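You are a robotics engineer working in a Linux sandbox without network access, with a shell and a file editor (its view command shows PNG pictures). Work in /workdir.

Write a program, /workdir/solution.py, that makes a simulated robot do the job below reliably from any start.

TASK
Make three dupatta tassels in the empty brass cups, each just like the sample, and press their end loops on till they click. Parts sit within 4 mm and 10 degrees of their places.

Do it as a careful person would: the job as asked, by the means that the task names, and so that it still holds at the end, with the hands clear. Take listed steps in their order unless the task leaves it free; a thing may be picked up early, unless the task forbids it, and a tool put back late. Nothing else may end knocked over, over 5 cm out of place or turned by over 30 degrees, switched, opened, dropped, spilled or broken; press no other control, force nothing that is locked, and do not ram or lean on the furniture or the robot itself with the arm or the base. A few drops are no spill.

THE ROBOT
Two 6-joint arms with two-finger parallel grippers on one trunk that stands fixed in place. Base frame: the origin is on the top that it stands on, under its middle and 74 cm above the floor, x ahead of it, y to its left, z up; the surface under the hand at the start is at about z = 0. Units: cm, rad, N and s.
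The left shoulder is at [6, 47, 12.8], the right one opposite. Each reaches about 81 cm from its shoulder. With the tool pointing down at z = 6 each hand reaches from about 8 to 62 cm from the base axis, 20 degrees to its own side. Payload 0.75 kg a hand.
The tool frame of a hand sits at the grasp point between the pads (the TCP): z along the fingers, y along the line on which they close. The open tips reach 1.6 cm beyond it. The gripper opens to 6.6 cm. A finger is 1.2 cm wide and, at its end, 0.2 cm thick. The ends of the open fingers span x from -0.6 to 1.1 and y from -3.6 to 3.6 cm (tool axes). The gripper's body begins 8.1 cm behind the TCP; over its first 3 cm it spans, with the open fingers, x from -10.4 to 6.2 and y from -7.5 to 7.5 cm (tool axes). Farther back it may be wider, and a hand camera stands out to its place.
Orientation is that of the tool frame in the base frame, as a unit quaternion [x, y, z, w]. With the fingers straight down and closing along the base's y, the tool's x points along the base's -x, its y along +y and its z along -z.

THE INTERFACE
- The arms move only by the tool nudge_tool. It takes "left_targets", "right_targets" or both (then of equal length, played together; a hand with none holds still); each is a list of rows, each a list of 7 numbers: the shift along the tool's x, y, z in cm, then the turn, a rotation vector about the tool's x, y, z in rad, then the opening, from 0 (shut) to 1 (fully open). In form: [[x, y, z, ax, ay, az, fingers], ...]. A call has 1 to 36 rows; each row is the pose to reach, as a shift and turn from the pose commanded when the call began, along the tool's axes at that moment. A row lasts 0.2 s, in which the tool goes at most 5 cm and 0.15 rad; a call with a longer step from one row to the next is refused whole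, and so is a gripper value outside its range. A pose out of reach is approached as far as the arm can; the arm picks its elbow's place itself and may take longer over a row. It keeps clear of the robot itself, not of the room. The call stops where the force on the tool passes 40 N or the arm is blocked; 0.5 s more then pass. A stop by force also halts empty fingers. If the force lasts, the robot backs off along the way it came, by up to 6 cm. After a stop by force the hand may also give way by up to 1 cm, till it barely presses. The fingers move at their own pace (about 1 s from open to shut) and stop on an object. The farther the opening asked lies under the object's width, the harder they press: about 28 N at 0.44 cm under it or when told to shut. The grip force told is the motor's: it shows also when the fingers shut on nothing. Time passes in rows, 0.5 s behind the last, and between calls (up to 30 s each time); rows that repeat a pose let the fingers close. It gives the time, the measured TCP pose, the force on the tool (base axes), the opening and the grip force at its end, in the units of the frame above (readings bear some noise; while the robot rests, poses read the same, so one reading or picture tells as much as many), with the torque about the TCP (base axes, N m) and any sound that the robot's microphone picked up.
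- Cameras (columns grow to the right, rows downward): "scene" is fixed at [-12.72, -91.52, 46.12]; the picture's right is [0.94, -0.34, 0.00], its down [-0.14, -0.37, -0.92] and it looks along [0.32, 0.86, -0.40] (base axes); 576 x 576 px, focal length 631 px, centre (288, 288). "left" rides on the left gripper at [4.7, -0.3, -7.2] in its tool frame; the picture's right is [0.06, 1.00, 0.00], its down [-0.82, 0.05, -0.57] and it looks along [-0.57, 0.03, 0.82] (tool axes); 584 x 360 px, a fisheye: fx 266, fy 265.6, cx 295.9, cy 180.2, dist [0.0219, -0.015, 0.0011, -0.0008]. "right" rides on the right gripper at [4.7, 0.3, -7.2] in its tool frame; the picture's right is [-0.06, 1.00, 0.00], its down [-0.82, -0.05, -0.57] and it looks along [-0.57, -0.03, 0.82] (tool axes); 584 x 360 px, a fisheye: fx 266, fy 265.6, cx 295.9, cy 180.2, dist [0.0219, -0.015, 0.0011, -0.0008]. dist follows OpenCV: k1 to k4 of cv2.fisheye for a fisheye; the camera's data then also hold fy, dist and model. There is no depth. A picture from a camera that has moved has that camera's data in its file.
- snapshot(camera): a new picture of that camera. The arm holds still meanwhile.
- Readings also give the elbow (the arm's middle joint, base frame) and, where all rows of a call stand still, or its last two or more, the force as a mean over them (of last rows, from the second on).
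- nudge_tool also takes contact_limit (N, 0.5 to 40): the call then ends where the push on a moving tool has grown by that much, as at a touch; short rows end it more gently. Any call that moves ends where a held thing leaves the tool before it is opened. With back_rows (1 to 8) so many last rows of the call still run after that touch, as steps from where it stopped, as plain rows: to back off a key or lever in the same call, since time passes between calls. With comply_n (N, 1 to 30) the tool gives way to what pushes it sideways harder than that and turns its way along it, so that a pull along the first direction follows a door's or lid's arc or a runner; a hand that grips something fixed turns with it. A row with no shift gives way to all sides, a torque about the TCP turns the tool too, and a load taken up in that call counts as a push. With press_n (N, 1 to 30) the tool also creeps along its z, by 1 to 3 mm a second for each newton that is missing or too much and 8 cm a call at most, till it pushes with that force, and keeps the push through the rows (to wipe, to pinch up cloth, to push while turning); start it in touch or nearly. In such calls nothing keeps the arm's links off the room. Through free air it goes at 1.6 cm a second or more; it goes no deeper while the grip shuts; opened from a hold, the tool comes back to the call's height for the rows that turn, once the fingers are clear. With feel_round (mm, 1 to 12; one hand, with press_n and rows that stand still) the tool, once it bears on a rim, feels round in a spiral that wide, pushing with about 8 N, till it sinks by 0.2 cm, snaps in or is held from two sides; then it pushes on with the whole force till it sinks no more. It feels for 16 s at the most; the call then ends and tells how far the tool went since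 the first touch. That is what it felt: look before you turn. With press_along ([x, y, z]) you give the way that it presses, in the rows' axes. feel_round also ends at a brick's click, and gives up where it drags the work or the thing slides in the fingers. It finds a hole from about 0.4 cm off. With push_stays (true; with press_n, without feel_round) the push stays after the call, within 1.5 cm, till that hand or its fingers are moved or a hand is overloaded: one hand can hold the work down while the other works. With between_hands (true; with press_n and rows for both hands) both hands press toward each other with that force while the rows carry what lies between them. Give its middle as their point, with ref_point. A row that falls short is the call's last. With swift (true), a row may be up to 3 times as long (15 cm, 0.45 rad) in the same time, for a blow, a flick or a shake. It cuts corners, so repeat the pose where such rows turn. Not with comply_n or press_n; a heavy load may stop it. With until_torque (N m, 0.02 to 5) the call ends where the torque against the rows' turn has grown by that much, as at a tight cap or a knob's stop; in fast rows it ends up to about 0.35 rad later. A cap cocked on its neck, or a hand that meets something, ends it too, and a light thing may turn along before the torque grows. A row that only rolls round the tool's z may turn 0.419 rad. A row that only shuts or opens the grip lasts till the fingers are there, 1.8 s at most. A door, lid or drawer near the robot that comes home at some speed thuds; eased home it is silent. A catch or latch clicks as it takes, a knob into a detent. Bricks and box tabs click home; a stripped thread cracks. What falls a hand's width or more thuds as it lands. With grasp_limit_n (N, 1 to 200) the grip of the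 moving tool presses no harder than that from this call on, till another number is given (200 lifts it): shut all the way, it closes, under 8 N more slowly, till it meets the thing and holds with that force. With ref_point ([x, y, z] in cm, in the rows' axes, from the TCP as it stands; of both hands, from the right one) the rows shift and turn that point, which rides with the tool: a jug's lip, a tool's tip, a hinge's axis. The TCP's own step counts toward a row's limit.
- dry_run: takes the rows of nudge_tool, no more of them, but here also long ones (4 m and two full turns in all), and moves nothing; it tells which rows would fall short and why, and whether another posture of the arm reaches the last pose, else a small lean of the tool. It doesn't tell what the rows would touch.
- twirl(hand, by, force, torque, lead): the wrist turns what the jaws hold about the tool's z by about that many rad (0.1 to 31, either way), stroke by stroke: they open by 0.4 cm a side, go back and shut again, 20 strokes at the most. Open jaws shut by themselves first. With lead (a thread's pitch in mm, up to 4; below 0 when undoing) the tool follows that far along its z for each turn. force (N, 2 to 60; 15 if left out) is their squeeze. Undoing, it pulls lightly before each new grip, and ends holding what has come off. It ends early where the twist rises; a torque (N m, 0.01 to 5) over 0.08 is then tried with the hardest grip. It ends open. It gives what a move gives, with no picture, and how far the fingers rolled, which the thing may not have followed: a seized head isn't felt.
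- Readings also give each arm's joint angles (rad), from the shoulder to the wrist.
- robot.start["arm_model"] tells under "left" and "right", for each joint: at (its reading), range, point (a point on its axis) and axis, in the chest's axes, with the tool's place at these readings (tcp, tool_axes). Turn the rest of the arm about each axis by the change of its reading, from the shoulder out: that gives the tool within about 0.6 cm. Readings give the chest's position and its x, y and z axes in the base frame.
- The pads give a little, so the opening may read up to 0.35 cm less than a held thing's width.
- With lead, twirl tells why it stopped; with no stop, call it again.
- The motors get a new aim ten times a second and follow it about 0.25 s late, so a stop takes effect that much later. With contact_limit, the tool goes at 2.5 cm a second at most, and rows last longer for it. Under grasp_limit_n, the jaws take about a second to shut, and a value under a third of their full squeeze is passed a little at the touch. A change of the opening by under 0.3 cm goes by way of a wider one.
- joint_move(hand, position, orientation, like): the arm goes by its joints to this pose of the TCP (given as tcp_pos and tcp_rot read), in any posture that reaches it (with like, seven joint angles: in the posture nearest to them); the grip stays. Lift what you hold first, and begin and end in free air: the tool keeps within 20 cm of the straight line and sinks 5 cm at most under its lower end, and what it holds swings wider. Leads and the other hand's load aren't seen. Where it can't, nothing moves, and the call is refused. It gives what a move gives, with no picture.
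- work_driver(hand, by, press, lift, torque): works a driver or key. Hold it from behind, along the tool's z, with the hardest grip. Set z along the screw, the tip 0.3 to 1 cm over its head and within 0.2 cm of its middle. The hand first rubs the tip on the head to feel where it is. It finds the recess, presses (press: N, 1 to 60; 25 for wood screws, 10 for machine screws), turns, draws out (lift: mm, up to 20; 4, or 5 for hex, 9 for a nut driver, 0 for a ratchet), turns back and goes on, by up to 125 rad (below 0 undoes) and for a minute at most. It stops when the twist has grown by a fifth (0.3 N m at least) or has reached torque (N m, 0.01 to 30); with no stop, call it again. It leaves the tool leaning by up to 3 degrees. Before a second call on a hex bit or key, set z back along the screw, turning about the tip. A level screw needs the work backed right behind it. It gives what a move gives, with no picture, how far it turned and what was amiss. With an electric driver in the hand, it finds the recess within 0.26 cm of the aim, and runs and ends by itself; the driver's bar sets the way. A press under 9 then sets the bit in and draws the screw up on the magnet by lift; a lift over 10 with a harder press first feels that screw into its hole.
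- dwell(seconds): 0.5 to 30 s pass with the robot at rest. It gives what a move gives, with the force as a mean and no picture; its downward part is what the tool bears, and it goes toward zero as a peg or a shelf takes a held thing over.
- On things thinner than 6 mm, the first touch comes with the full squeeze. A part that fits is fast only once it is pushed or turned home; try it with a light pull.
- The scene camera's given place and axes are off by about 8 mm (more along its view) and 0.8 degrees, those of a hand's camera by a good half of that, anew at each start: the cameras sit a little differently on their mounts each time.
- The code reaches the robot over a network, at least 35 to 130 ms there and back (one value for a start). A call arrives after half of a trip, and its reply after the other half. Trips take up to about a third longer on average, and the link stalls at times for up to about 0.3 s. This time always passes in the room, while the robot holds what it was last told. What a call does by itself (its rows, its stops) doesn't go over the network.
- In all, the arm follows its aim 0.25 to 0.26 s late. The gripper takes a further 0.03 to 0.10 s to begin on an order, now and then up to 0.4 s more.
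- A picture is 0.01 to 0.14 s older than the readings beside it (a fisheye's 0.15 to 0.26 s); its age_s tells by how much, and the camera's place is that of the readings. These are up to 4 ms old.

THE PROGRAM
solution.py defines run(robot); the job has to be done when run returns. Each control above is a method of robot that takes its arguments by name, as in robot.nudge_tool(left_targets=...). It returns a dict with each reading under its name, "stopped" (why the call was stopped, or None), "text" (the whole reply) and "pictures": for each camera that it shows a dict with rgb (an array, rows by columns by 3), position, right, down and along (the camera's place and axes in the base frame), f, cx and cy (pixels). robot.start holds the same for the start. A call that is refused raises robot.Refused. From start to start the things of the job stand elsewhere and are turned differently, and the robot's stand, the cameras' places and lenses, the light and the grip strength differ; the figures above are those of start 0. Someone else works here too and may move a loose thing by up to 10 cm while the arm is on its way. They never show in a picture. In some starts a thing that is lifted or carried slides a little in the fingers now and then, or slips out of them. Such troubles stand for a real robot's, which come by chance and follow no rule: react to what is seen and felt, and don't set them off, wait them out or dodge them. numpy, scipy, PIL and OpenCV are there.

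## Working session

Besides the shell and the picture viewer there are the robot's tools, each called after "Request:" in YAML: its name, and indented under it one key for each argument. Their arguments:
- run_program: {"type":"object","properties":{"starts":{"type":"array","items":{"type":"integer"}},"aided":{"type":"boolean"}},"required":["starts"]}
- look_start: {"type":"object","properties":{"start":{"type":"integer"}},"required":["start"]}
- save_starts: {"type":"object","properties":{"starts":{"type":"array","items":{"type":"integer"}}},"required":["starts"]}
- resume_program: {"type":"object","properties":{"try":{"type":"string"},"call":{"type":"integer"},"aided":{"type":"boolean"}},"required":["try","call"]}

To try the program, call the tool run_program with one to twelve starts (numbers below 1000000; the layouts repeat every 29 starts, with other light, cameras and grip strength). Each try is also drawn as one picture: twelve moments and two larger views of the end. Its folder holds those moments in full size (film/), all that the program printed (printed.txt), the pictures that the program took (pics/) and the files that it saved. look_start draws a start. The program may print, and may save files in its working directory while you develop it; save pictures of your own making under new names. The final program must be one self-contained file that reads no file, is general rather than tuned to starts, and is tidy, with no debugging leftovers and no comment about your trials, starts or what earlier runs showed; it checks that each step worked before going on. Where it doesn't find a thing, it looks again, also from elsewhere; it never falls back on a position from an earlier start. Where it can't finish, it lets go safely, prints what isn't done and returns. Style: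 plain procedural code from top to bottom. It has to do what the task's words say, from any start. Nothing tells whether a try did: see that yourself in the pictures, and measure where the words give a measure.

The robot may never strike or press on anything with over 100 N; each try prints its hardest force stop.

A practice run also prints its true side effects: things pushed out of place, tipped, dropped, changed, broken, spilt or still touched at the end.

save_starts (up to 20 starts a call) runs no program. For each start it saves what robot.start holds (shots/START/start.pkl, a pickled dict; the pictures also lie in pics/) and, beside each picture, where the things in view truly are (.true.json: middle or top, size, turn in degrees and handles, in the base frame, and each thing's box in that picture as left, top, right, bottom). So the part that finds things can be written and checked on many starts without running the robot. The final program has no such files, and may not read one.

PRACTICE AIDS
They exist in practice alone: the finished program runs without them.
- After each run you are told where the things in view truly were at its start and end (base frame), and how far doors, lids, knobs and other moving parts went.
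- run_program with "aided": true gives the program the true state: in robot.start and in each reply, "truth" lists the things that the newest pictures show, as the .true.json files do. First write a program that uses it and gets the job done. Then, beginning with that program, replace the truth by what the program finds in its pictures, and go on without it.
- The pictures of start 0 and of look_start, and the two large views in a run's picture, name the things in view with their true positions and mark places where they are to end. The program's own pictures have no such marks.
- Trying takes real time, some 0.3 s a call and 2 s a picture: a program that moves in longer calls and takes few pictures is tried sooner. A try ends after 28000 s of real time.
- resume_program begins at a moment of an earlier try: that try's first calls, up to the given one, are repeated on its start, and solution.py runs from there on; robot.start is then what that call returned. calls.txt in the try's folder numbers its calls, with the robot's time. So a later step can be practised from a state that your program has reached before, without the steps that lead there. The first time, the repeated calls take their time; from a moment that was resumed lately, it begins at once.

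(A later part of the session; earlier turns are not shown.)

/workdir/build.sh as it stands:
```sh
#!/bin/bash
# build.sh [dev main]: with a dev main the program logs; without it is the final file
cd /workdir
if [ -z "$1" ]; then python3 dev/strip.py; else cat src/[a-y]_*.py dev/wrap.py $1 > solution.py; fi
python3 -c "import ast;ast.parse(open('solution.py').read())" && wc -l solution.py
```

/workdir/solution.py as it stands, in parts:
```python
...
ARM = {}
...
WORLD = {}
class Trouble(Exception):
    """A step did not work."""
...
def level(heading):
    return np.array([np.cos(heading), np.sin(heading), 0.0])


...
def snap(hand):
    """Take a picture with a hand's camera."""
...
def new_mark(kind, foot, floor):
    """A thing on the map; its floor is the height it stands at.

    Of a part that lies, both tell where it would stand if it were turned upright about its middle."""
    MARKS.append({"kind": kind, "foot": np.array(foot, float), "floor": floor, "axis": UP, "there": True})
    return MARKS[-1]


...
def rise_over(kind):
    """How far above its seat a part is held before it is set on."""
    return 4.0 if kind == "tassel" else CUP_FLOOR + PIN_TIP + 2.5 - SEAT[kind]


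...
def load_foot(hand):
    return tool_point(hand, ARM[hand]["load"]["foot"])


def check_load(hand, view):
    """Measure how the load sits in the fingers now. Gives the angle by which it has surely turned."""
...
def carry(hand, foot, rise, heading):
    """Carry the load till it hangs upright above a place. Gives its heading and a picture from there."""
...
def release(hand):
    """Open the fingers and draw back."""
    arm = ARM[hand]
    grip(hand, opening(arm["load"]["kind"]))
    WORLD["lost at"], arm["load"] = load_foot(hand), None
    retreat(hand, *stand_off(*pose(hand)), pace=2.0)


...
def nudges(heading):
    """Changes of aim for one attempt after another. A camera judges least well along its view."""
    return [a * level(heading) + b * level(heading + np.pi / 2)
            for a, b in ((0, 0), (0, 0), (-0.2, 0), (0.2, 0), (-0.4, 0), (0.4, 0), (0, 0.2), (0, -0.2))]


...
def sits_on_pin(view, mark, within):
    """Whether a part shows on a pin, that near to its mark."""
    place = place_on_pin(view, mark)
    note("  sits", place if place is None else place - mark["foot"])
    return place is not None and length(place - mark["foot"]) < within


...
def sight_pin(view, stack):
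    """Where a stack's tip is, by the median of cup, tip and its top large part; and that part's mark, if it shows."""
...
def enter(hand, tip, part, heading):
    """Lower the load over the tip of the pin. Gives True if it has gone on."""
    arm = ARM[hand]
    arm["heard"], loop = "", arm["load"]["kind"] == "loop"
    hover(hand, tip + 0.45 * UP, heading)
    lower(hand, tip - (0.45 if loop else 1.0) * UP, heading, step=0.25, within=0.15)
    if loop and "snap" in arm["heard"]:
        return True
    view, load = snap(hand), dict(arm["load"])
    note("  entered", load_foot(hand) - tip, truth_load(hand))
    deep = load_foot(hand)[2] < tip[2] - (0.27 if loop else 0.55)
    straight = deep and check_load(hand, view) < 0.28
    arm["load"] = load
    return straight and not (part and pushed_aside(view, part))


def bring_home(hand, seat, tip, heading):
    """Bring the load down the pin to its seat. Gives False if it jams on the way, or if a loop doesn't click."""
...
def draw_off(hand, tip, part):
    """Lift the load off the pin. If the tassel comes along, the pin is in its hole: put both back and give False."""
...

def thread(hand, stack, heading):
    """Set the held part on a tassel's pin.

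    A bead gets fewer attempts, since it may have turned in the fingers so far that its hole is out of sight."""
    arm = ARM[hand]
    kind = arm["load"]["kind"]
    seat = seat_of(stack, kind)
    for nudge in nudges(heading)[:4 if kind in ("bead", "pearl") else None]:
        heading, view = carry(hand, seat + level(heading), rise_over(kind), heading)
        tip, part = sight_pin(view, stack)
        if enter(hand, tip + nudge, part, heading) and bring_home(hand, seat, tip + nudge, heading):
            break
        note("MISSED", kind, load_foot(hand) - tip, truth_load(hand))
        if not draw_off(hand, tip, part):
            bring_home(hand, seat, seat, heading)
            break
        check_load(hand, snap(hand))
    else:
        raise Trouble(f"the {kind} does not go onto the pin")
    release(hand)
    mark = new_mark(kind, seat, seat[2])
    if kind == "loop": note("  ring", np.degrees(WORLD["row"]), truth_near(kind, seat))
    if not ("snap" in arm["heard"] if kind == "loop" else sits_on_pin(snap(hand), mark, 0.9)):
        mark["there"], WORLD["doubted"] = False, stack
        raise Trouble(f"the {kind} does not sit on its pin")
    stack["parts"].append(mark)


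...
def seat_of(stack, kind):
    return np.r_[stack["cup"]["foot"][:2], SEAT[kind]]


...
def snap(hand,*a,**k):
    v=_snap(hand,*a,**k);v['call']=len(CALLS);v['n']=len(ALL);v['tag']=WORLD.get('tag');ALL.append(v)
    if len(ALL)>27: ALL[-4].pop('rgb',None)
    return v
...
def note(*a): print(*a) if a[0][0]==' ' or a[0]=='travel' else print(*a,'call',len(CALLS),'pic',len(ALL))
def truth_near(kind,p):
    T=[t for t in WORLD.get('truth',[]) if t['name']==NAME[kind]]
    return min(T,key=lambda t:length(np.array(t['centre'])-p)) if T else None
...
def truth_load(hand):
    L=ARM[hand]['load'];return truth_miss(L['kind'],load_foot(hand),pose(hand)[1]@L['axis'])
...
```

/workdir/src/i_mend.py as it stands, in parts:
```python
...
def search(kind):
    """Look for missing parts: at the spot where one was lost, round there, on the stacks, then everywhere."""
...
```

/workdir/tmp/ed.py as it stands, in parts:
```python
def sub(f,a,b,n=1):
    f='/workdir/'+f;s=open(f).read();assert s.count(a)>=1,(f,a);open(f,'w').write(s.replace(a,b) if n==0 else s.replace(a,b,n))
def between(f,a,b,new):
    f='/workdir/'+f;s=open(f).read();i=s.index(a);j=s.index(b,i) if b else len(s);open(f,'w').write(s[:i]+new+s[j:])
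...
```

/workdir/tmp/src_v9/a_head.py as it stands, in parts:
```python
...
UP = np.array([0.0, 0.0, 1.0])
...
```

```bash
cd /workdir && cat src/j_work.py src/z_run.py src/b_arm.py; cat dev/m2.py; cat dev/strip.py
```

```text
# ---------------------------------------------------------------- from start to end

def wanted(kind):
    """Whether a stack is ready for a part of that kind."""
    return any(len(stack["parts"]) == LAYERS.index(kind) for stack in STACKS)


def prepare():
    """Before any tassel stands in the way: find the parts that the survey missed, and clear round the cups."""
    for kind in LAYERS:
        if lacking(kind) > 0 and kind not in WORLD["searched"]:
            search(kind)
    clear_the_cups()
    WORLD["prepared"] = True


def next_step(kind):
    """Do what is most pressing: recover, stand up what has fallen, find what is missing, or add a part."""
    fallen = [mark for mark in loose(kind) if mark["axis"][2] < 1]
    if WORLD["shaken"]:
        free_hands()
    elif WORLD["doubted"]:
        review(WORLD["doubted"])
    elif not WORLD["prepared"]:
        prepare()
    elif fallen:
        stand_up(fallen[0])
    elif lacking(kind) > 0 and (kind not in WORLD["searched"] or not loose(kind)):
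        search(kind)
        if lacking(kind) > 0:
            WORLD["searched"].add(kind)
            raise Trouble(f"a {kind} is nowhere to be seen")
    else:
        add_part(kind)


def work():
    """Build the stacks layer by layer, and put right what goes wrong on the way."""
    WORLD.update(shaken=False, doubted=None, prepared=False, searched=set(), setbacks=dict.fromkeys(LAYERS, 0))
    for _ in range(MOST_STEPS):
        kinds = [kind for kind in LAYERS if wanted(kind) and WORLD["setbacks"][kind] < MOST_SETBACKS]
        if not kinds:
            break
        checkpoint()
        try:
            next_step(kinds[0])
        except Trouble as trouble:
            WORLD["setbacks"][kinds[0]] += 1
            WORLD["shaken"], WORLD["prepared"] = True, WORLD["prepared"] or WORLD["setbacks"]["tassel"] >= 4
            note("TROUBLE", trouble, WORLD["time"])
            print("Setback:", trouble)


def withdraw():
    """Set down whatever is still held, and take the hands away from the work."""
    for _ in range(3):
        try:
            if WORLD["shaken"] or any(ARM[hand]["load"] for hand in HANDS):
                free_hands()
            for hand in HANDS:
                use(hand)
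            return
        except Trouble as trouble:
            WORLD["shaken"] = True
            print("Setback:", trouble)


def report():
    for number, stack in enumerate(STACKS, 1):
        missing = LAYERS[len(stack["parts"]):]
        print(f"Tassel {number} " + ("is not done; it lacks: " + ", ".join(missing) if missing else "is done."))


def run(robot):
    """Survey the table, build the three tassels, take the hands away and tell how far it got."""
    WORLD["robot"] = robot
    for hand in HANDS:
        load_arm(hand, robot.start)
    try:
        survey()
    except Trouble as trouble:
        print("No tassel is done:", trouble)
        return
    try:
        work()
    finally:
        withdraw()
        report()
# ---------------------------------------------------------------- arms

def load_arm(hand, start):
    """Note an arm's model, its camera and its first reading."""
    model, picture = start["arm_model"][hand], start["pictures"][hand]
    chest = UP * start["chest position"][2]
    position = np.array(start[hand + "_tcp_pos"], float)
    axes = Rotation.from_quat(start[hand + "_tcp_rot"]).as_matrix()
    ARM[hand] = {
        "axis": unit(np.array(model["axis"], float)[JOINTS]), "point": np.array(model["point"])[JOINTS] + chest,
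        "at": np.array(model["at"])[JOINTS], "range": np.array(model["range"])[JOINTS],
        "tcp": np.array(model["tcp"]) + chest, "axes": axes_of(*model["tool_axes"]),
        "errors": np.zeros(len(ERROR_SPREAD)), "order": (position, axes), "grip": 1.0,
        "way": np.ones(6), "wander": np.zeros(6), "load": None, "heard": "",
        "lens": {key: picture[key] for key in ("f", "fy", "cx", "cy", "dist")},
        "mount": (axes.T @ (picture["position"] - position),
                  axes.T @ axes_of(picture["right"], picture["down"], picture["along"])),
    }
    points = np.vstack([ARM[hand]["point"][[1, 2, 4]], ARM[hand]["tcp"]])
    ARM[hand]["links"] = length(np.diff(points, axis=0))
    take_reading(hand, start)
    ARM[hand]["aim"] = ARM[hand]["q"]


def chain(hand, q, true=True):
    """Tool position and axes, and each joint's axis and place: as they truly are, or as read."""
    arm = ARM[hand]
    errors = arm["errors"] * true
    axes = turn([errors[3], errors[4], 0])
    shift = arm["point"][0] - axes @ arm["point"][0] + errors[:3]
    joint_axes, joint_points = [], []
    for axis, point, angle in zip(arm["axis"], arm["point"], q - arm["at"] + errors[5:11]):
        joint_axes.append(axes @ axis)
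        joint_points.append(axes @ point + shift)
        axes = axes @ turn(axis * angle)
        shift = joint_points[-1] - axes @ point
    tool = axes @ arm["axes"]
    position = axes @ arm["tcp"] + shift + tool @ errors[11:14]
    return position, tool @ turn(errors[14:]), np.array(joint_axes), np.array(joint_points)


def take_reading(hand, reply):
    """Note the joint angles, made finer by the tool's position, which has more digits."""
    arm = ARM[hand]
    q = np.array(reply[hand + "_joint angles"], float)[JOINTS]
    position, _, axes, points = chain(hand, q, true=False)
    rates = np.cross(axes, position - points).T
    miss = np.array(reply[hand + "_tcp_pos"]) - position
    arm["q"] = q + rates.T @ np.linalg.solve(rates @ rates.T + 400 * np.eye(3), miss)
    arm["width"] = reply[hand + "_grip_width"]
    arm["heard"] += str(reply.get("heard", ""))


def pose(hand):
    return chain(hand, ARM[hand]["q"])[:2]


def tool_point(hand, point):
    position, axes = pose(hand)
    return position + axes @ point


def bearing(hand, position):
    """Direction and distance of a place from the arm's base."""
    offset = position[:2] - ARM[hand]["point"][0, :2]
    return np.arctan2(offset[1], offset[0]), length(offset)


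def solve(hand, position, axes, q=None):
    """Joint angles that truly reach a pose, or None."""
    arm = ARM[hand]
    wrist = position - arm["links"][2] * axes[:, 2]
    if length(wrist - arm["point"][1]) > arm["links"][:2].sum() + 1:
        return None
    if q is None:
        direction = bearing(hand, wrist)[0]
        roll = wrap(direction - np.arctan2(-axes[0, 1], axes[1, 1]))
        q = np.array([direction * INWARD[hand], 0.0, 1.8, 0.0, 0.9, roll * INWARD[hand]])
    for _ in range(25):
        here, tool, joint_axes, points = chain(hand, q)
        miss = np.r_[position - here, 20 * cv2.Rodrigues(axes @ tool.T)[0].ravel()]
        if abs(miss).max() < 2e-3:
            inside = (q > arm["range"][:, 0] + 0.06).all() and (q < arm["range"][:, 1] - 0.06).all()
            return q if inside and q[2] > 0.33 and q[4] > 0.15 else None
        rates = np.vstack([np.cross(joint_axes, here - points).T, 20 * joint_axes.T])
        step = np.linalg.solve(rates.T @ rates + 0.02 * np.eye(6), rates.T @ miss)
        q = q + step * min(1, 0.4 / abs(step).max())
    return None


def lag(hand, q, way):
    """How far each joint's aim has to lead it, for it to move that way."""
    position, _, axes, points = chain(hand, q)
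    levers = np.cross(axes[:, None], np.array([points[2], points[4], position]) - points[:, None]) @ -UP
    lever = (levers * CARRIED).sum(1)
    return way * (STICK + DRAG * abs(lever)) - SAG * lever


def drive(hand, goals, settle=2):
    """Run through joint goals, one a row. What a short move shows of the lag is used for the next."""
    arm = ARM[hand]
    before = last = arm["q"]
    aim, aims = arm["aim"], []
    for goal in goals:
        moving = abs(goal - last) > 5e-4
        arm["way"] = np.where(moving, np.sign(goal - last), arm["way"])
        wander = arm["wander"] * np.exp(-abs(goal - before).max() / 0.3)
        aim = np.where(moving, goal + lag(hand, goal, arm["way"]) + wander, aim)
        last = np.where(moving, goal, last)
        aims.append(aim)
    send(hand, aims + [aim] * settle)
    wander = np.clip(arm["aim"] - arm["q"] - lag(hand, arm["q"], arm["way"]), -0.018, 0.018)
    arm["wander"] = np.where(last != before, wander, arm["wander"])


def send(hand, aims):
    """Command joint aims as rows of tool poses."""
    arm = ARM[hand]
    poses, waiting = [(arm["aim"], *arm["order"])], aims[::-1]
    while waiting:
        position, axes = chain(hand, waiting[-1], true=False)[:2]
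        elbows = [waiting[-1][2], poses[-1][0][2]]
        hasty = min(elbows) < STRETCHED - 0.03 and np.ptp(elbows) > 0.025
        if hasty or length(position - poses[-1][1]) > 4.9 or length(turn_of(axes @ poses[-1][2].T)) > 0.147:
            waiting.append((waiting[-1] + poses[-1][0]) / 2)
        else:
            poses.append((waiting.pop(), position, axes))
    for first in range(1, len(poses), 36):
        batch = poses[first:first + 36]
        origin, axes = arm["order"]
        rows = [np.r_[axes.T @ (p - origin), turn_of(axes.T @ r), arm["grip"]].tolist() for _, p, r in batch]
        try:
            reply = WORLD["robot"].nudge_tool(**{hand + "_targets": rows})
        except WORLD["robot"].Refused as refusal:
            raise Trouble(f"a move of the {hand} hand was refused: {refusal}") from refusal
        take_reading(hand, reply)
        arm["aim"], arm["order"] = batch[-1][0], batch[-1][1:]
        if reply["stopped"]:
            arm["aim"], arm["order"] = arm["q"], chain(hand, arm["q"], true=False)[:2]
            raise Trouble(f"the {hand} hand was stopped: {reply['stopped']}")


def eased(count):
    t = np.linspace(0, 1, count + 1)[1:]
    return 0.4 * t + 0.6 * t * t * (3 - 2 * t)


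def slide(hand, position, axes, pace=1.2, settle=2):
    """Move the tool along a straight line, `pace` cm a row."""
    here, tool = pose(hand)
    twist, goals = turn_of(axes @ tool.T), [ARM[hand]["q"]]
    for t in eased(int(max(length(position - here) / pace, length(twist) / 0.08)) + 1):
        goal = solve(hand, here + t * (position - here), turn(t * twist) @ tool, goals[-1])
        goals += [] if goal is None else [goal]
    if goal is None:
        raise Trouble(f"the {hand} hand cannot reach {np.round(position, 1)}")
    drive(hand, goals[1:], settle)


def drawn_in(hand, position, axes, q, elbow):
    """Joint angles for a pose, which is drawn in toward the base till the elbow is bent that much; or None."""
    for back in np.r_[0:3, 3:30:3]:
        goal = solve(hand, position - back * level(bearing(hand, position)[0]), axes, q)
        if goal is not None and goal[2] > elbow:
            return goal
    return None


def retreat(hand, position, axes, pace=1.2):
    """Like slide, for a way out. Where the reach ends, it leads toward the base."""
    goal = drawn_in(hand, position, axes, ARM[hand]["q"], 0.4)
    if goal is not None:
        slide(hand, *chain(hand, goal)[:2], pace=pace)


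def joint_path(hand, stops, pace):
    """Joint goals from stop to stop, about `pace` cm a row."""
    poses = [chain(hand, q)[:2] for q in stops]
    spans = [max(length(b[0] - a[0]), 30 * length(turn_of(b[1] @ a[1].T)), 25 * abs(qb - qa).max(), 1e-3)
             for a, b, qa, qb in zip(poses, poses[1:], stops, stops[1:])]
    along = np.r_[0, np.cumsum(spans)]
    spots = eased(int(1.25 * along[-1] / pace) + 1) * along[-1]
    return np.stack([np.interp(spots, along, column) for column in np.transpose(stops)], -1)


def creep(hand, point, place, axes):
    """One short step that brings a point of the tool toward a place.

    Shoulder and elbow have much play, so they are not turned back: the wrist makes up for them."""
    arm = ARM[hand]
    position, tool, joint_axes, points = chain(hand, arm["q"])
    here = position + tool @ point
    miss = np.r_[place - here, 3 * turn_of(axes @ tool.T)]
    rates = np.vstack([np.cross(joint_axes, here - points).T, 3 * joint_axes.T])
    ease = np.array([1.0, 1.0, 1.5, 4.0, 4.0, 4.0])
    for _ in range(2):
        eased_rates = rates * ease
        step = ease * np.linalg.solve(eased_rates.T @ eased_rates + 10 * np.eye(6), eased_rates.T @ miss)
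        ease[1:3] *= np.where((step * arm["way"] < 0) & (abs(step) < 0.004), 0.02, 1)[1:3]
    drive(hand, [arm["q"] + step], settle=1)


def sink(hand, point, place, axes, step=0.3, within=0.08):
    """Lower a point of the tool to a place in short steps. Gives False if something holds it up."""
    owed = 0.0
    for _ in range(40):
        here = tool_point(hand, point)
        drop = min(here[2] - place[2], step)
        if drop < within:
            return True
        creep(hand, point, np.r_[place[:2], here[2] - drop], axes)
        owed = max(0.8 * owed + drop - (here - tool_point(hand, point))[2], 0)
        note("   sink", tool_point(hand, point) - place, round(owed, 2))
        if owed > 0.45:
            break
    return False


def centre(hand, point, place, axes, within=0.06):
    """Take out what is left of a point's sideways error."""
    for _ in range(4):
        here = tool_point(hand, point)
        if length((here - place)[:2]) < within:
            return
        creep(hand, point, np.r_[place[:2], here[2] - 0.03], axes)
        note("   centre", tool_point(hand, point) - place)


def grip(hand, width):
    """Set the opening in cm; 0 shuts the fingers with their full force."""
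    ARM[hand]["grip"] = float(np.clip(width / FULL_OPENING, 0, 1))
    send(hand, [ARM[hand]["aim"]])


def renew_order(hand):
    """Order the arm outright to where it is, so that the pose from which rows count is known."""
    arm = ARM[hand]
    arm["aim"], arm["wander"] = arm["q"] + lag(hand, arm["q"], np.zeros(6)), np.zeros(6)
    position, axes = arm["order"] = chain(hand, arm["aim"], true=False)[:2]
    try:
        take_reading(hand, WORLD["robot"].joint_move(
            hand=hand, position=position.tolist(), orientation=Rotation.from_matrix(axes).as_quat().tolist(),
            like=np.insert(arm["q"], 2, 0).tolist()))
    except WORLD["robot"].Refused as refusal:
        print(f"The {hand} hand goes on from its readings: {refusal}")


def post(hand, azimuth, radius, height, swivel=0, tilt=0):
    """A pose given about the arm's base, with angles in degrees counted toward the other arm."""
    position = ARM[hand]["point"][0] * [1, 1, 0] + radius * level(INWARD[hand] * np.radians(azimuth)) + UP * height
    return position, attitude(INWARD[hand] * np.radians(azimuth + swivel), np.radians(tilt))


def main(robot):
    WORLD['robot']=robot
    for h in HANDS: load_arm(h,robot.start)
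    survey()
    print([(m['kind'],m.get('count'),m['foot']) for m in MARKS if m['there']])
    try: work()
    finally:
        withdraw();print('DONE',[len(s['parts']) for s in STACKS])
import glob,re
lines=''.join(open(f).read() for f in sorted(glob.glob('/workdir/src/[a-z]_*.py'))).split('\n')
keep=[l for l in lines if not re.match(r'\s*(note\(|truth_grasp\(|checkpoint\(\)|if .*: note\()',l)]
open('/workdir/solution.py','w').write('\n'.join(keep).rstrip('\n')+'\n')
```

```bash
cd /workdir && cp -r src tmp/src_v10 && cat tmp/ed.py && python3 - <<'E'
import glob,re,collections
d=collections.defaultdict(list)
for f in sorted(glob.glob('runs/02[2-5]_start*/out.txt')):
    kind=None
    for l in open(f):
        m=re.search(r'(MOVE|RELAY|STAND UP) (\w+)',l)
        if m: kind=m.group(2)
        m=re.search(r'gripped ([\d.]+)',l)
        if m: d[kind].append((float(m.group(1)),f.split('/')[1]))
import numpy as np
for k,v in d.items():
    w=np.array([a for a,_ in v]);print(k,len(w),np.percentile(w,[0,2,10,50,90,98,100]).round(2),sorted(v)[:8])
E
```

```text
def sub(f,a,b,n=1):
    f='/workdir/'+f;s=open(f).read();assert s.count(a)>=1,(f,a);open(f,'w').write(s.replace(a,b) if n==0 else s.replace(a,b,n))
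def between(f,a,b,new):
    f='/workdir/'+f;s=open(f).read();i=s.index(a);j=s.index(b,i) if b else len(s);open(f,'w').write(s[:i]+new+s[j:])
H,B,V,M,P,F,G,J,Z=['src/'+x+'.py' for x in 'a_head b_arm c_vision d_map e_plan f_survey g_hands h_job z_run'.split()]
None 9 [1.15 1.15 1.17 1.28 1.3  1.3  1.3 ] [(1.15, '022_start120'), (1.18, '023_start111'), (1.21, '022_start111'), (1.26, '022_start108'), (1.28, '023_start109'), (1.3, '022_start109'), (1.3, '022_start116'), (1.3, '023_start109')]
tassel 98 [1.68 1.7  1.72 1.74 1.77 1.91 2.19] [(1.68, '025_start212'), (1.69, '025_start221'), (1.7, '024_start207'), (1.7, '025_start210'), (1.7, '025_start239'), (1.7, '025_start239'), (1.7, '025_start239'), (1.71, '024_start202')]
cap 85 [2.32 2.33 2.34 2.47 2.54 2.55 2.58] [(2.32, '023_start57'), (2.33, '024_start207'), (2.33, '025_start213'), (2.34, '023_start111'), (2.34, '024_start201'), (2.34, '024_start201'), (2.34, '024_start209'), (2.34, '025_start213')]
bead 89 [2.16 2.39 2.44 2.51 2.56 2.58 2.59] [(2.16, '025_start221'), (2.26, '025_start221'), (2.43, '023_start57'), (2.43, '024_start204'), (2.43, '025_start212'), (2.44, '023_start111'), (2.44, '023_start56'), (2.44, '024_start202')]
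pearl 85 [1.72 1.74 1.75 1.79 1.82 1.84 1.85] [(1.72, '025_start221'), (1.73, '025_start212'), (1.74, '024_start202'), (1.74, '025_start212'), (1.75, '024_start204'), (1.75, '024_start204'), (1.75, '025_start210'), (1.75, '025_start215')]
loop 96 [0.   1.01 1.14 1.19 1.21 1.23 1.24] [(0.0, '025_start239'), (0.15, '025_start239'), (1.1, '025_start239'), (1.13, '024_start211'), (1.14, '024_start201'), (1.14, '024_start202'), (1.14, '024_start202'), (1.14, '025_start212')]
```

```bash
cd /workdir && cat dev/m10.py; cat dev/wrap.py | head -80; cat tmp/g.sh
```

```text
import os
def main(robot):
    global release
    WORLD['robot']=robot
    for h in HANDS: load_arm(h,robot.start)
    survey()
    print([(m['kind'],m.get('count'),m['foot']) for m in MARKS if m['there']])
    start=int(os.getcwd().split('start')[-1].split('_')[0]);real=release;count=[0]
    def faulty(hand):
        kind=ARM[hand]['load']['kind'];on=load_foot(hand)[2]>1.2
        real(hand);count[0]+=on
        if on and count[0] in (1,3,5,8,11,14):
            if count[0] in (3,8): WORLD['lost at']=np.array([20,-25,0.])
            raise Trouble('INJECTED after '+kind)
    if start in (239,): release=faulty
    try: work()
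    finally:
        withdraw();print('DONE',[len(s['parts']) for s in STACKS])
import pickle,contextlib,traceback,time,sys
CALLS=[];TRUTH={};ALL=[]
class Spy:
    def __init__(s,r): s.r=r;s.start=r.start;s.Refused=r.Refused
    def __getattr__(s,n):
        def call(**k):
            r=getattr(s.r,n)(**k)
            CALLS.append((n,k,{a:b for a,b in r.items() if a!='pictures'},{h:(ARM[h]['aim'].copy(),ARM[h]['errors'].copy()) for h in ARM}))
            if 'time_s' in r: WORLD['time']=r['time_s']
            if r.get('stopped'): print('STOPPED',len(CALLS),r['stopped'])
            if r.get('heard'): print('SOUND',len(CALLS),r['heard'])
            for t in r.get('truth',[]): TRUTH[t['name'],tuple(t['centre'])]=t
            if 'truth' in r: WORLD['truth']=r['truth']
            return r
        return call
_snap=snap
def snap(hand,*a,**k):
    v=_snap(hand,*a,**k);v['call']=len(CALLS);v['n']=len(ALL);v['tag']=WORLD.get('tag');ALL.append(v)
    if len(ALL)>27: ALL[-4].pop('rgb',None)
    return v
def dump():
    for v in ALL: v.pop('rgb',None)
    pickle.dump(dict(ARM=ARM,VIEWS=VIEWS,ALL=ALL,MARKS=MARKS,STACKS=STACKS,CALLS=CALLS,TRUTH=list(TRUTH.values()),WORLD={k:v for k,v in WORLD.items() if k not in('robot','colours','finger gap','shown','masked')}),open('state.pkl','wb'))
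def run(robot):
    np.set_printoptions(suppress=True,precision=2,linewidth=200,legacy='1.25')
    cv2.setNumThreads(0)
    with open('out.txt','w',buffering=1) as f, contextlib.redirect_stdout(f):
        try: main(Spy(robot))
        except Exception: traceback.print_exc(file=f)
        print('END t',WORLD.get('time'),'calls',len(CALLS),'pics',len(ALL),'cpu',round(time.process_time()))
        dump()
NAME={'bead':'large bead','pearl':'pearl bead','cap':'bell cap','loop':'end loop','spare':'spare bead','tassel':'silk tassel'}
def note(*a): print(*a) if a[0][0]==' ' or a[0]=='travel' else print(*a,'call',len(CALLS),'pic',len(ALL))
def truth_near(kind,p):
    T=[t for t in WORLD.get('truth',[]) if t['name']==NAME[kind]]
    return min(T,key=lambda t:length(np.array(t['centre'])-p)) if T else None
def truth_miss(kind,foot,axis=UP):
    t=truth_near(kind,foot+UP*TALL[kind]/2)
    return f"| T-e {np.array(t['centre'])-axis*TALL[kind]/2-foot} tilt {t['tilt']}" if t else ''
def truth_load(hand):
    L=ARM[hand]['load'];return truth_miss(L['kind'],load_foot(hand),pose(hand)[1]@L['axis'])
def truth_grasp(hand): note('  grasp',truth_load(hand))
def truth_tip(stack,tip):
    m=stack['parts'][-1];t=truth_near(m['kind'],m['foot']+UP*TALL[m['kind']]/2)
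    return f"| T-tip {(np.array(t['centre'])-tip)[:2]} tilt {t['tilt']}" if t else ''
def checkpoint():
    pickle.dump(dict(ARM=ARM,MARKS=MARKS,STACKS=STACKS,SHUNNED=SHUNNED,WORLD={k:v for k,v in WORLD.items() if k not in('robot','colours','finger gap','shown','masked','clutter')}),open(f'ck{len(CALLS)}.pkl','wb'))
    import os
    if not os.path.exists('clutter.pkl'): pickle.dump(WORLD['clutter'],open('clutter.pkl','wb'))
def restore(run,call):
    S=pickle.load(open(f'/workdir/runs/{run}/ck{call}.pkl','rb'))
    ARM.update(S['ARM']);MARKS[:]=S['MARKS'];STACKS[:]=S['STACKS'];SHUNNED[:]=S.get('SHUNNED',[]);WORLD.update(S['WORLD']);WORLD['clutter']=pickle.load(open(f'/workdir/runs/{run}/clutter.pkl','rb'))
#!/bin/bash
# g.sh RUNPREFIX [pattern]
for d in /workdir/runs/$1*; do echo "== $(basename $d)"; grep -E "${2:-^[A-Z]|Error|  File}" $d/out.txt | grep -vE "${3:-^MOVE|^SOUND.*snap}" | sed -E "s/'name': '[a-z ]+', //; s/'size': \[[^]]*\], //; s/, 'foot_top_z.*\}/}/; s/array\(//g; s/  +/ /g; s/; the commanded pose is now the measured one//" | cut -c1-${W:-190}; done
```

```bash
cd /workdir && grep -n -B22 -A60 'gripped 2.16' runs/025_start221/out.txt | grep -vE ' sink| centre' | cut -c1-220
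```

```text
314-  entered [-0.08  0.1  -1.15] | T-e [ 0.12  0.07 -0.  ] tilt 1
315-  load [-0.  0. -0.] turned 2 match 0.98 width 2.45 | T-e [ 0.12  0.07 -0.  ] tilt 1
316-   sight cap (0.89, 1.0, 0.032, array([ 0.19, -0.73, -0.48], dtype=float32))
317-  located [-0.04  0.03  0.  ] | T-e [ 0.18  0.14 -0.  ] tilt 0
318-  pin moved [-0.07  0.05  0.  ]
320-  seated [ 0.03 -0.07  0.05] | T-e [ 0.13  0.1  -0.  ] tilt 1
321-   sight bead (1.0, 1.0, 0.005, array([-0.81,  0.16, -0.43], dtype=float32))
322-  located [-0.06 -0.07  0.  ] | T-e [0.12 0.1  0.05] tilt 0
323-  sits [-0.06 -0.07  0.  ]
324-MOVE bead [43.45 -4.44  0.  ] to [37.39 -7.12  1.8 ] right 2 rooms 0.9 3.2 headings [-11.35  51.8 ] 433.2 call 317 pic 80
325-travel right 33
326-   sight bead (1.0, 1.0, -0.028, array([-0.96,  0.18, -0.3 ], dtype=float32))
327-  located [-0.08 -0.1  -0.  ] | T-e [0.12 0.25 0.05] tilt 0
328-   sight bead (1.0, 1.0, 0.0, array([-0.94,  0.18, -0.36], dtype=float32))
329-  located [ 0.02 -0.02  0.  ] | T-e [0.11 0.27 0.05] tilt 0
332-   sight bead (0.96, 1.0, 0.011, array([-0.89,  0.18, -0.39], dtype=float32))
333-  located [ 0.03 -0.01  0.  ] | T-e [0.08 0.27 0.05] tilt 0
334:  gripped 2.16 off [-0.06  0.08 -0.21] moved [-0.05 -0.07 -0.25]
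335-TROUBLE the fingers did not close on the bead 449.3 call 327 pic 83
336-Setback: the fingers did not close on the bead
337-RELAY bead [43.42 -4.57  0.  ] to [24.  0.  0.] right 26 call 330 pic 83
338-travel right 54
339-   sight bead (0.98, 1.0, -0.003, array([-0.61,  0.15, -0.64], dtype=float32))
340-  located [ 0.06 -0.35  0.  ] | T-e [0.22 0.22 0.05] tilt 0
341-   sight bead (0.98, 1.0, 0.022, array([-0.58,  0.13, -0.93], dtype=float32))
342-  located [-0.02 -0.02  0.  ] | T-e [0.24 0.24 0.05] tilt 0
346-   sight bead (0.85, 1.0, 0.035, array([-0.55,  0.06, -0.98], dtype=float32))
347-  located [-0.05  0.02  0.  ] | T-e [0.29 0.22 0.05] tilt 0
348-  gripped 2.26 off [-0.04  0.18 -0.16] moved [0.08 0.13 0.  ]
349-  grasp | T-e [ 0.58 -0.14  0.45] tilt 4
350-  load [-0.05 -0.06 -0.22] turned 4 match 1.0 width 2.26 | T-e [ 0.5  -0.15  0.31] tilt 4
351-travel right 60
352-  load [ 0.19  0.04 -0.42] turned 7 match 1.0 width 2.21 | T-e [0.17 0.03 0.04] tilt 7
353-TURNED bead 7 | T-e [0.17 0.03 0.04] tilt 7 call 344 pic 88
354-  refit 3.8 0.0
355-travel right 3
356-  load [-0.    0.01 -0.  ] turned 1 match 1.0 width 2.21 | T-e [0.19 0.03 0.03] tilt 5
359-   sight bead (1.0, 1.0, -0.005, array([-0.75,  0.16, -0.52], dtype=float32))
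360-  located [0.13 0.27 0.  ] | T-e [0.17 0.03 0.05] tilt 0
361-MOVE bead [24.13  0.27  0.  ] to [37.39 -7.12  1.8 ] right 18 rooms 6.2 3.8 headings [69.01 51.8 ] 510.7 call 352 pic 90
362-travel right 7
363-   sight bead (0.95, 1.0, -0.021, array([-0.81,  0.16, -0.38], dtype=float32))
364-  located [-0.01 -0.05  0.  ] | T-e [0.18 0.08 0.05] tilt 0
365-   sight bead (0.98, 1.0, 0.005, array([-0.7 ,  0.14, -0.63], dtype=float32))
366-  located [ 0.   -0.05  0.  ] | T-e [0.18 0.13 0.05] tilt 0
369-   sight bead (0.98, 1.0, 0.013, array([-0.66,  0.12, -0.64], dtype=float32))
370-  located [-0.01 -0.01  0.  ] | T-e [0.19 0.13 0.05] tilt 0
371-  gripped 2.48 off [ 0.13  0.04 -0.02] moved [-0.02  0.04 -0.02]
372-  grasp | T-e [0.14 0.12 0.07] tilt 0
373-  load [-0.   -0.01 -0.  ] turned 0 match 0.96 width 2.48 | T-e [ 0.19  0.13 -0.02] tilt 0
374-travel right 17
375-  load [-0.01 -0.   -0.  ] turned 0 match 0.98 width 2.48 | T-e [ 0.21  0.18 -0.09] tilt 0
376-   sight cap (0.89, 0.68, 0.044, array([ 0.18, -0.66, -0.54], dtype=float32))
377-  located [-0.15 -0.09  0.  ] | T-e [ 0.26  0.21 -0.  ] tilt 0
378-  tip [-0.09 -0.1  12.9 ] guess [-0.15 -0.09  6.6 ] 1.0 | T-tip [0.2  0.22] tilt 0
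381-  hover [-0.03 -0.02  0.07] | T-e [ 0.22  0.23 -0.07] tilt 0
388-  entered [ 0.02 -0.04 -1.  ] | T-e [ 0.18  0.15 -0.05] tilt 0
389-  load [0.01 0.01 0.  ] turned 1 match 1.0 width 2.48 | T-e [ 0.19  0.14 -0.04] tilt 0
390-   sight cap (0.82, 1.0, 0.019, array([ 0.19, -0.69, -0.48], dtype=float32))
391-  located [0.05 0.02 0.  ] | T-e [ 0.21  0.19 -0.  ] tilt 0
392-  pin moved [0.09 0.03 0.  ]
394-  seated [-0.02  0.01  0.01] | T-e [ 0.23  0.21 -0.06] tilt 0
```

```bash
cd /workdir/tmp && cat > e1.py <<'E'
from ed import *
sub(G,'''    arm["heard"], loop = "", arm["load"]["kind"] == "loop"
''','''    loop = arm["load"]["kind"] == "loop"
''')
between(G,'def thread(hand',None,'''def feed(hand, stack, heading):
    """Get the held part onto a tassel's pin and down to its seat.

    A bead gets fewer attempts, since it may have turned in the fingers so far that its hole is out of sight."""
    kind = ARM[hand]["load"]["kind"]
    seat = seat_of(stack, kind)
    for nudge in nudges(heading)[:4 if kind in ("bead", "pearl") else None]:
        heading, view = carry(hand, seat + level(heading), rise_over(kind), heading)
        tip, part = sight_pin(view, stack)
        if enter(hand, tip + nudge, part, heading) and bring_home(hand, seat, tip + nudge, heading):
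            return
        note("MISSED", kind, load_foot(hand) - tip, truth_load(hand))
        if not draw_off(hand, tip, part):
            bring_home(hand, seat, seat, heading)
            return
        check_load(hand, snap(hand))
    raise Trouble(f"the {kind} does not go onto the pin")


def thread(hand, stack, heading):
    """Set the held part on a tassel's pin. A loop is on once it has clicked, whatever goes wrong after that."""
    arm = ARM[hand]
    kind, arm["heard"] = arm["load"]["kind"], ""
    seat = seat_of(stack, kind)
    try:
        feed(hand, stack, heading)
        release(hand)
    except Trouble as trouble:
        if kind != "loop" or "snap" not in arm["heard"]:
            raise
        arm["load"], WORLD["shaken"] = None, True
        print("Setback:", trouble)
    mark = new_mark(kind, seat, seat[2])
    if kind == "loop": note("  ring", np.degrees(WORLD["row"]), truth_near(kind, seat))
    if not ("snap" in arm["heard"] if kind == "loop" else sits_on_pin(snap(hand), mark, 0.9)):
        mark["there"], WORLD["doubted"] = False, stack
        raise Trouble(f"the {kind} does not sit on its pin")
    stack["parts"].append(mark)


''')
E
python3 e1.py && cd .. && ./build.sh && python3 dev/lint.py; grep -n "note(\|truth" solution.py
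```

```text
2288 solution.py
unused top: ['run']
axes_of undefined {'columns'}
[]
```

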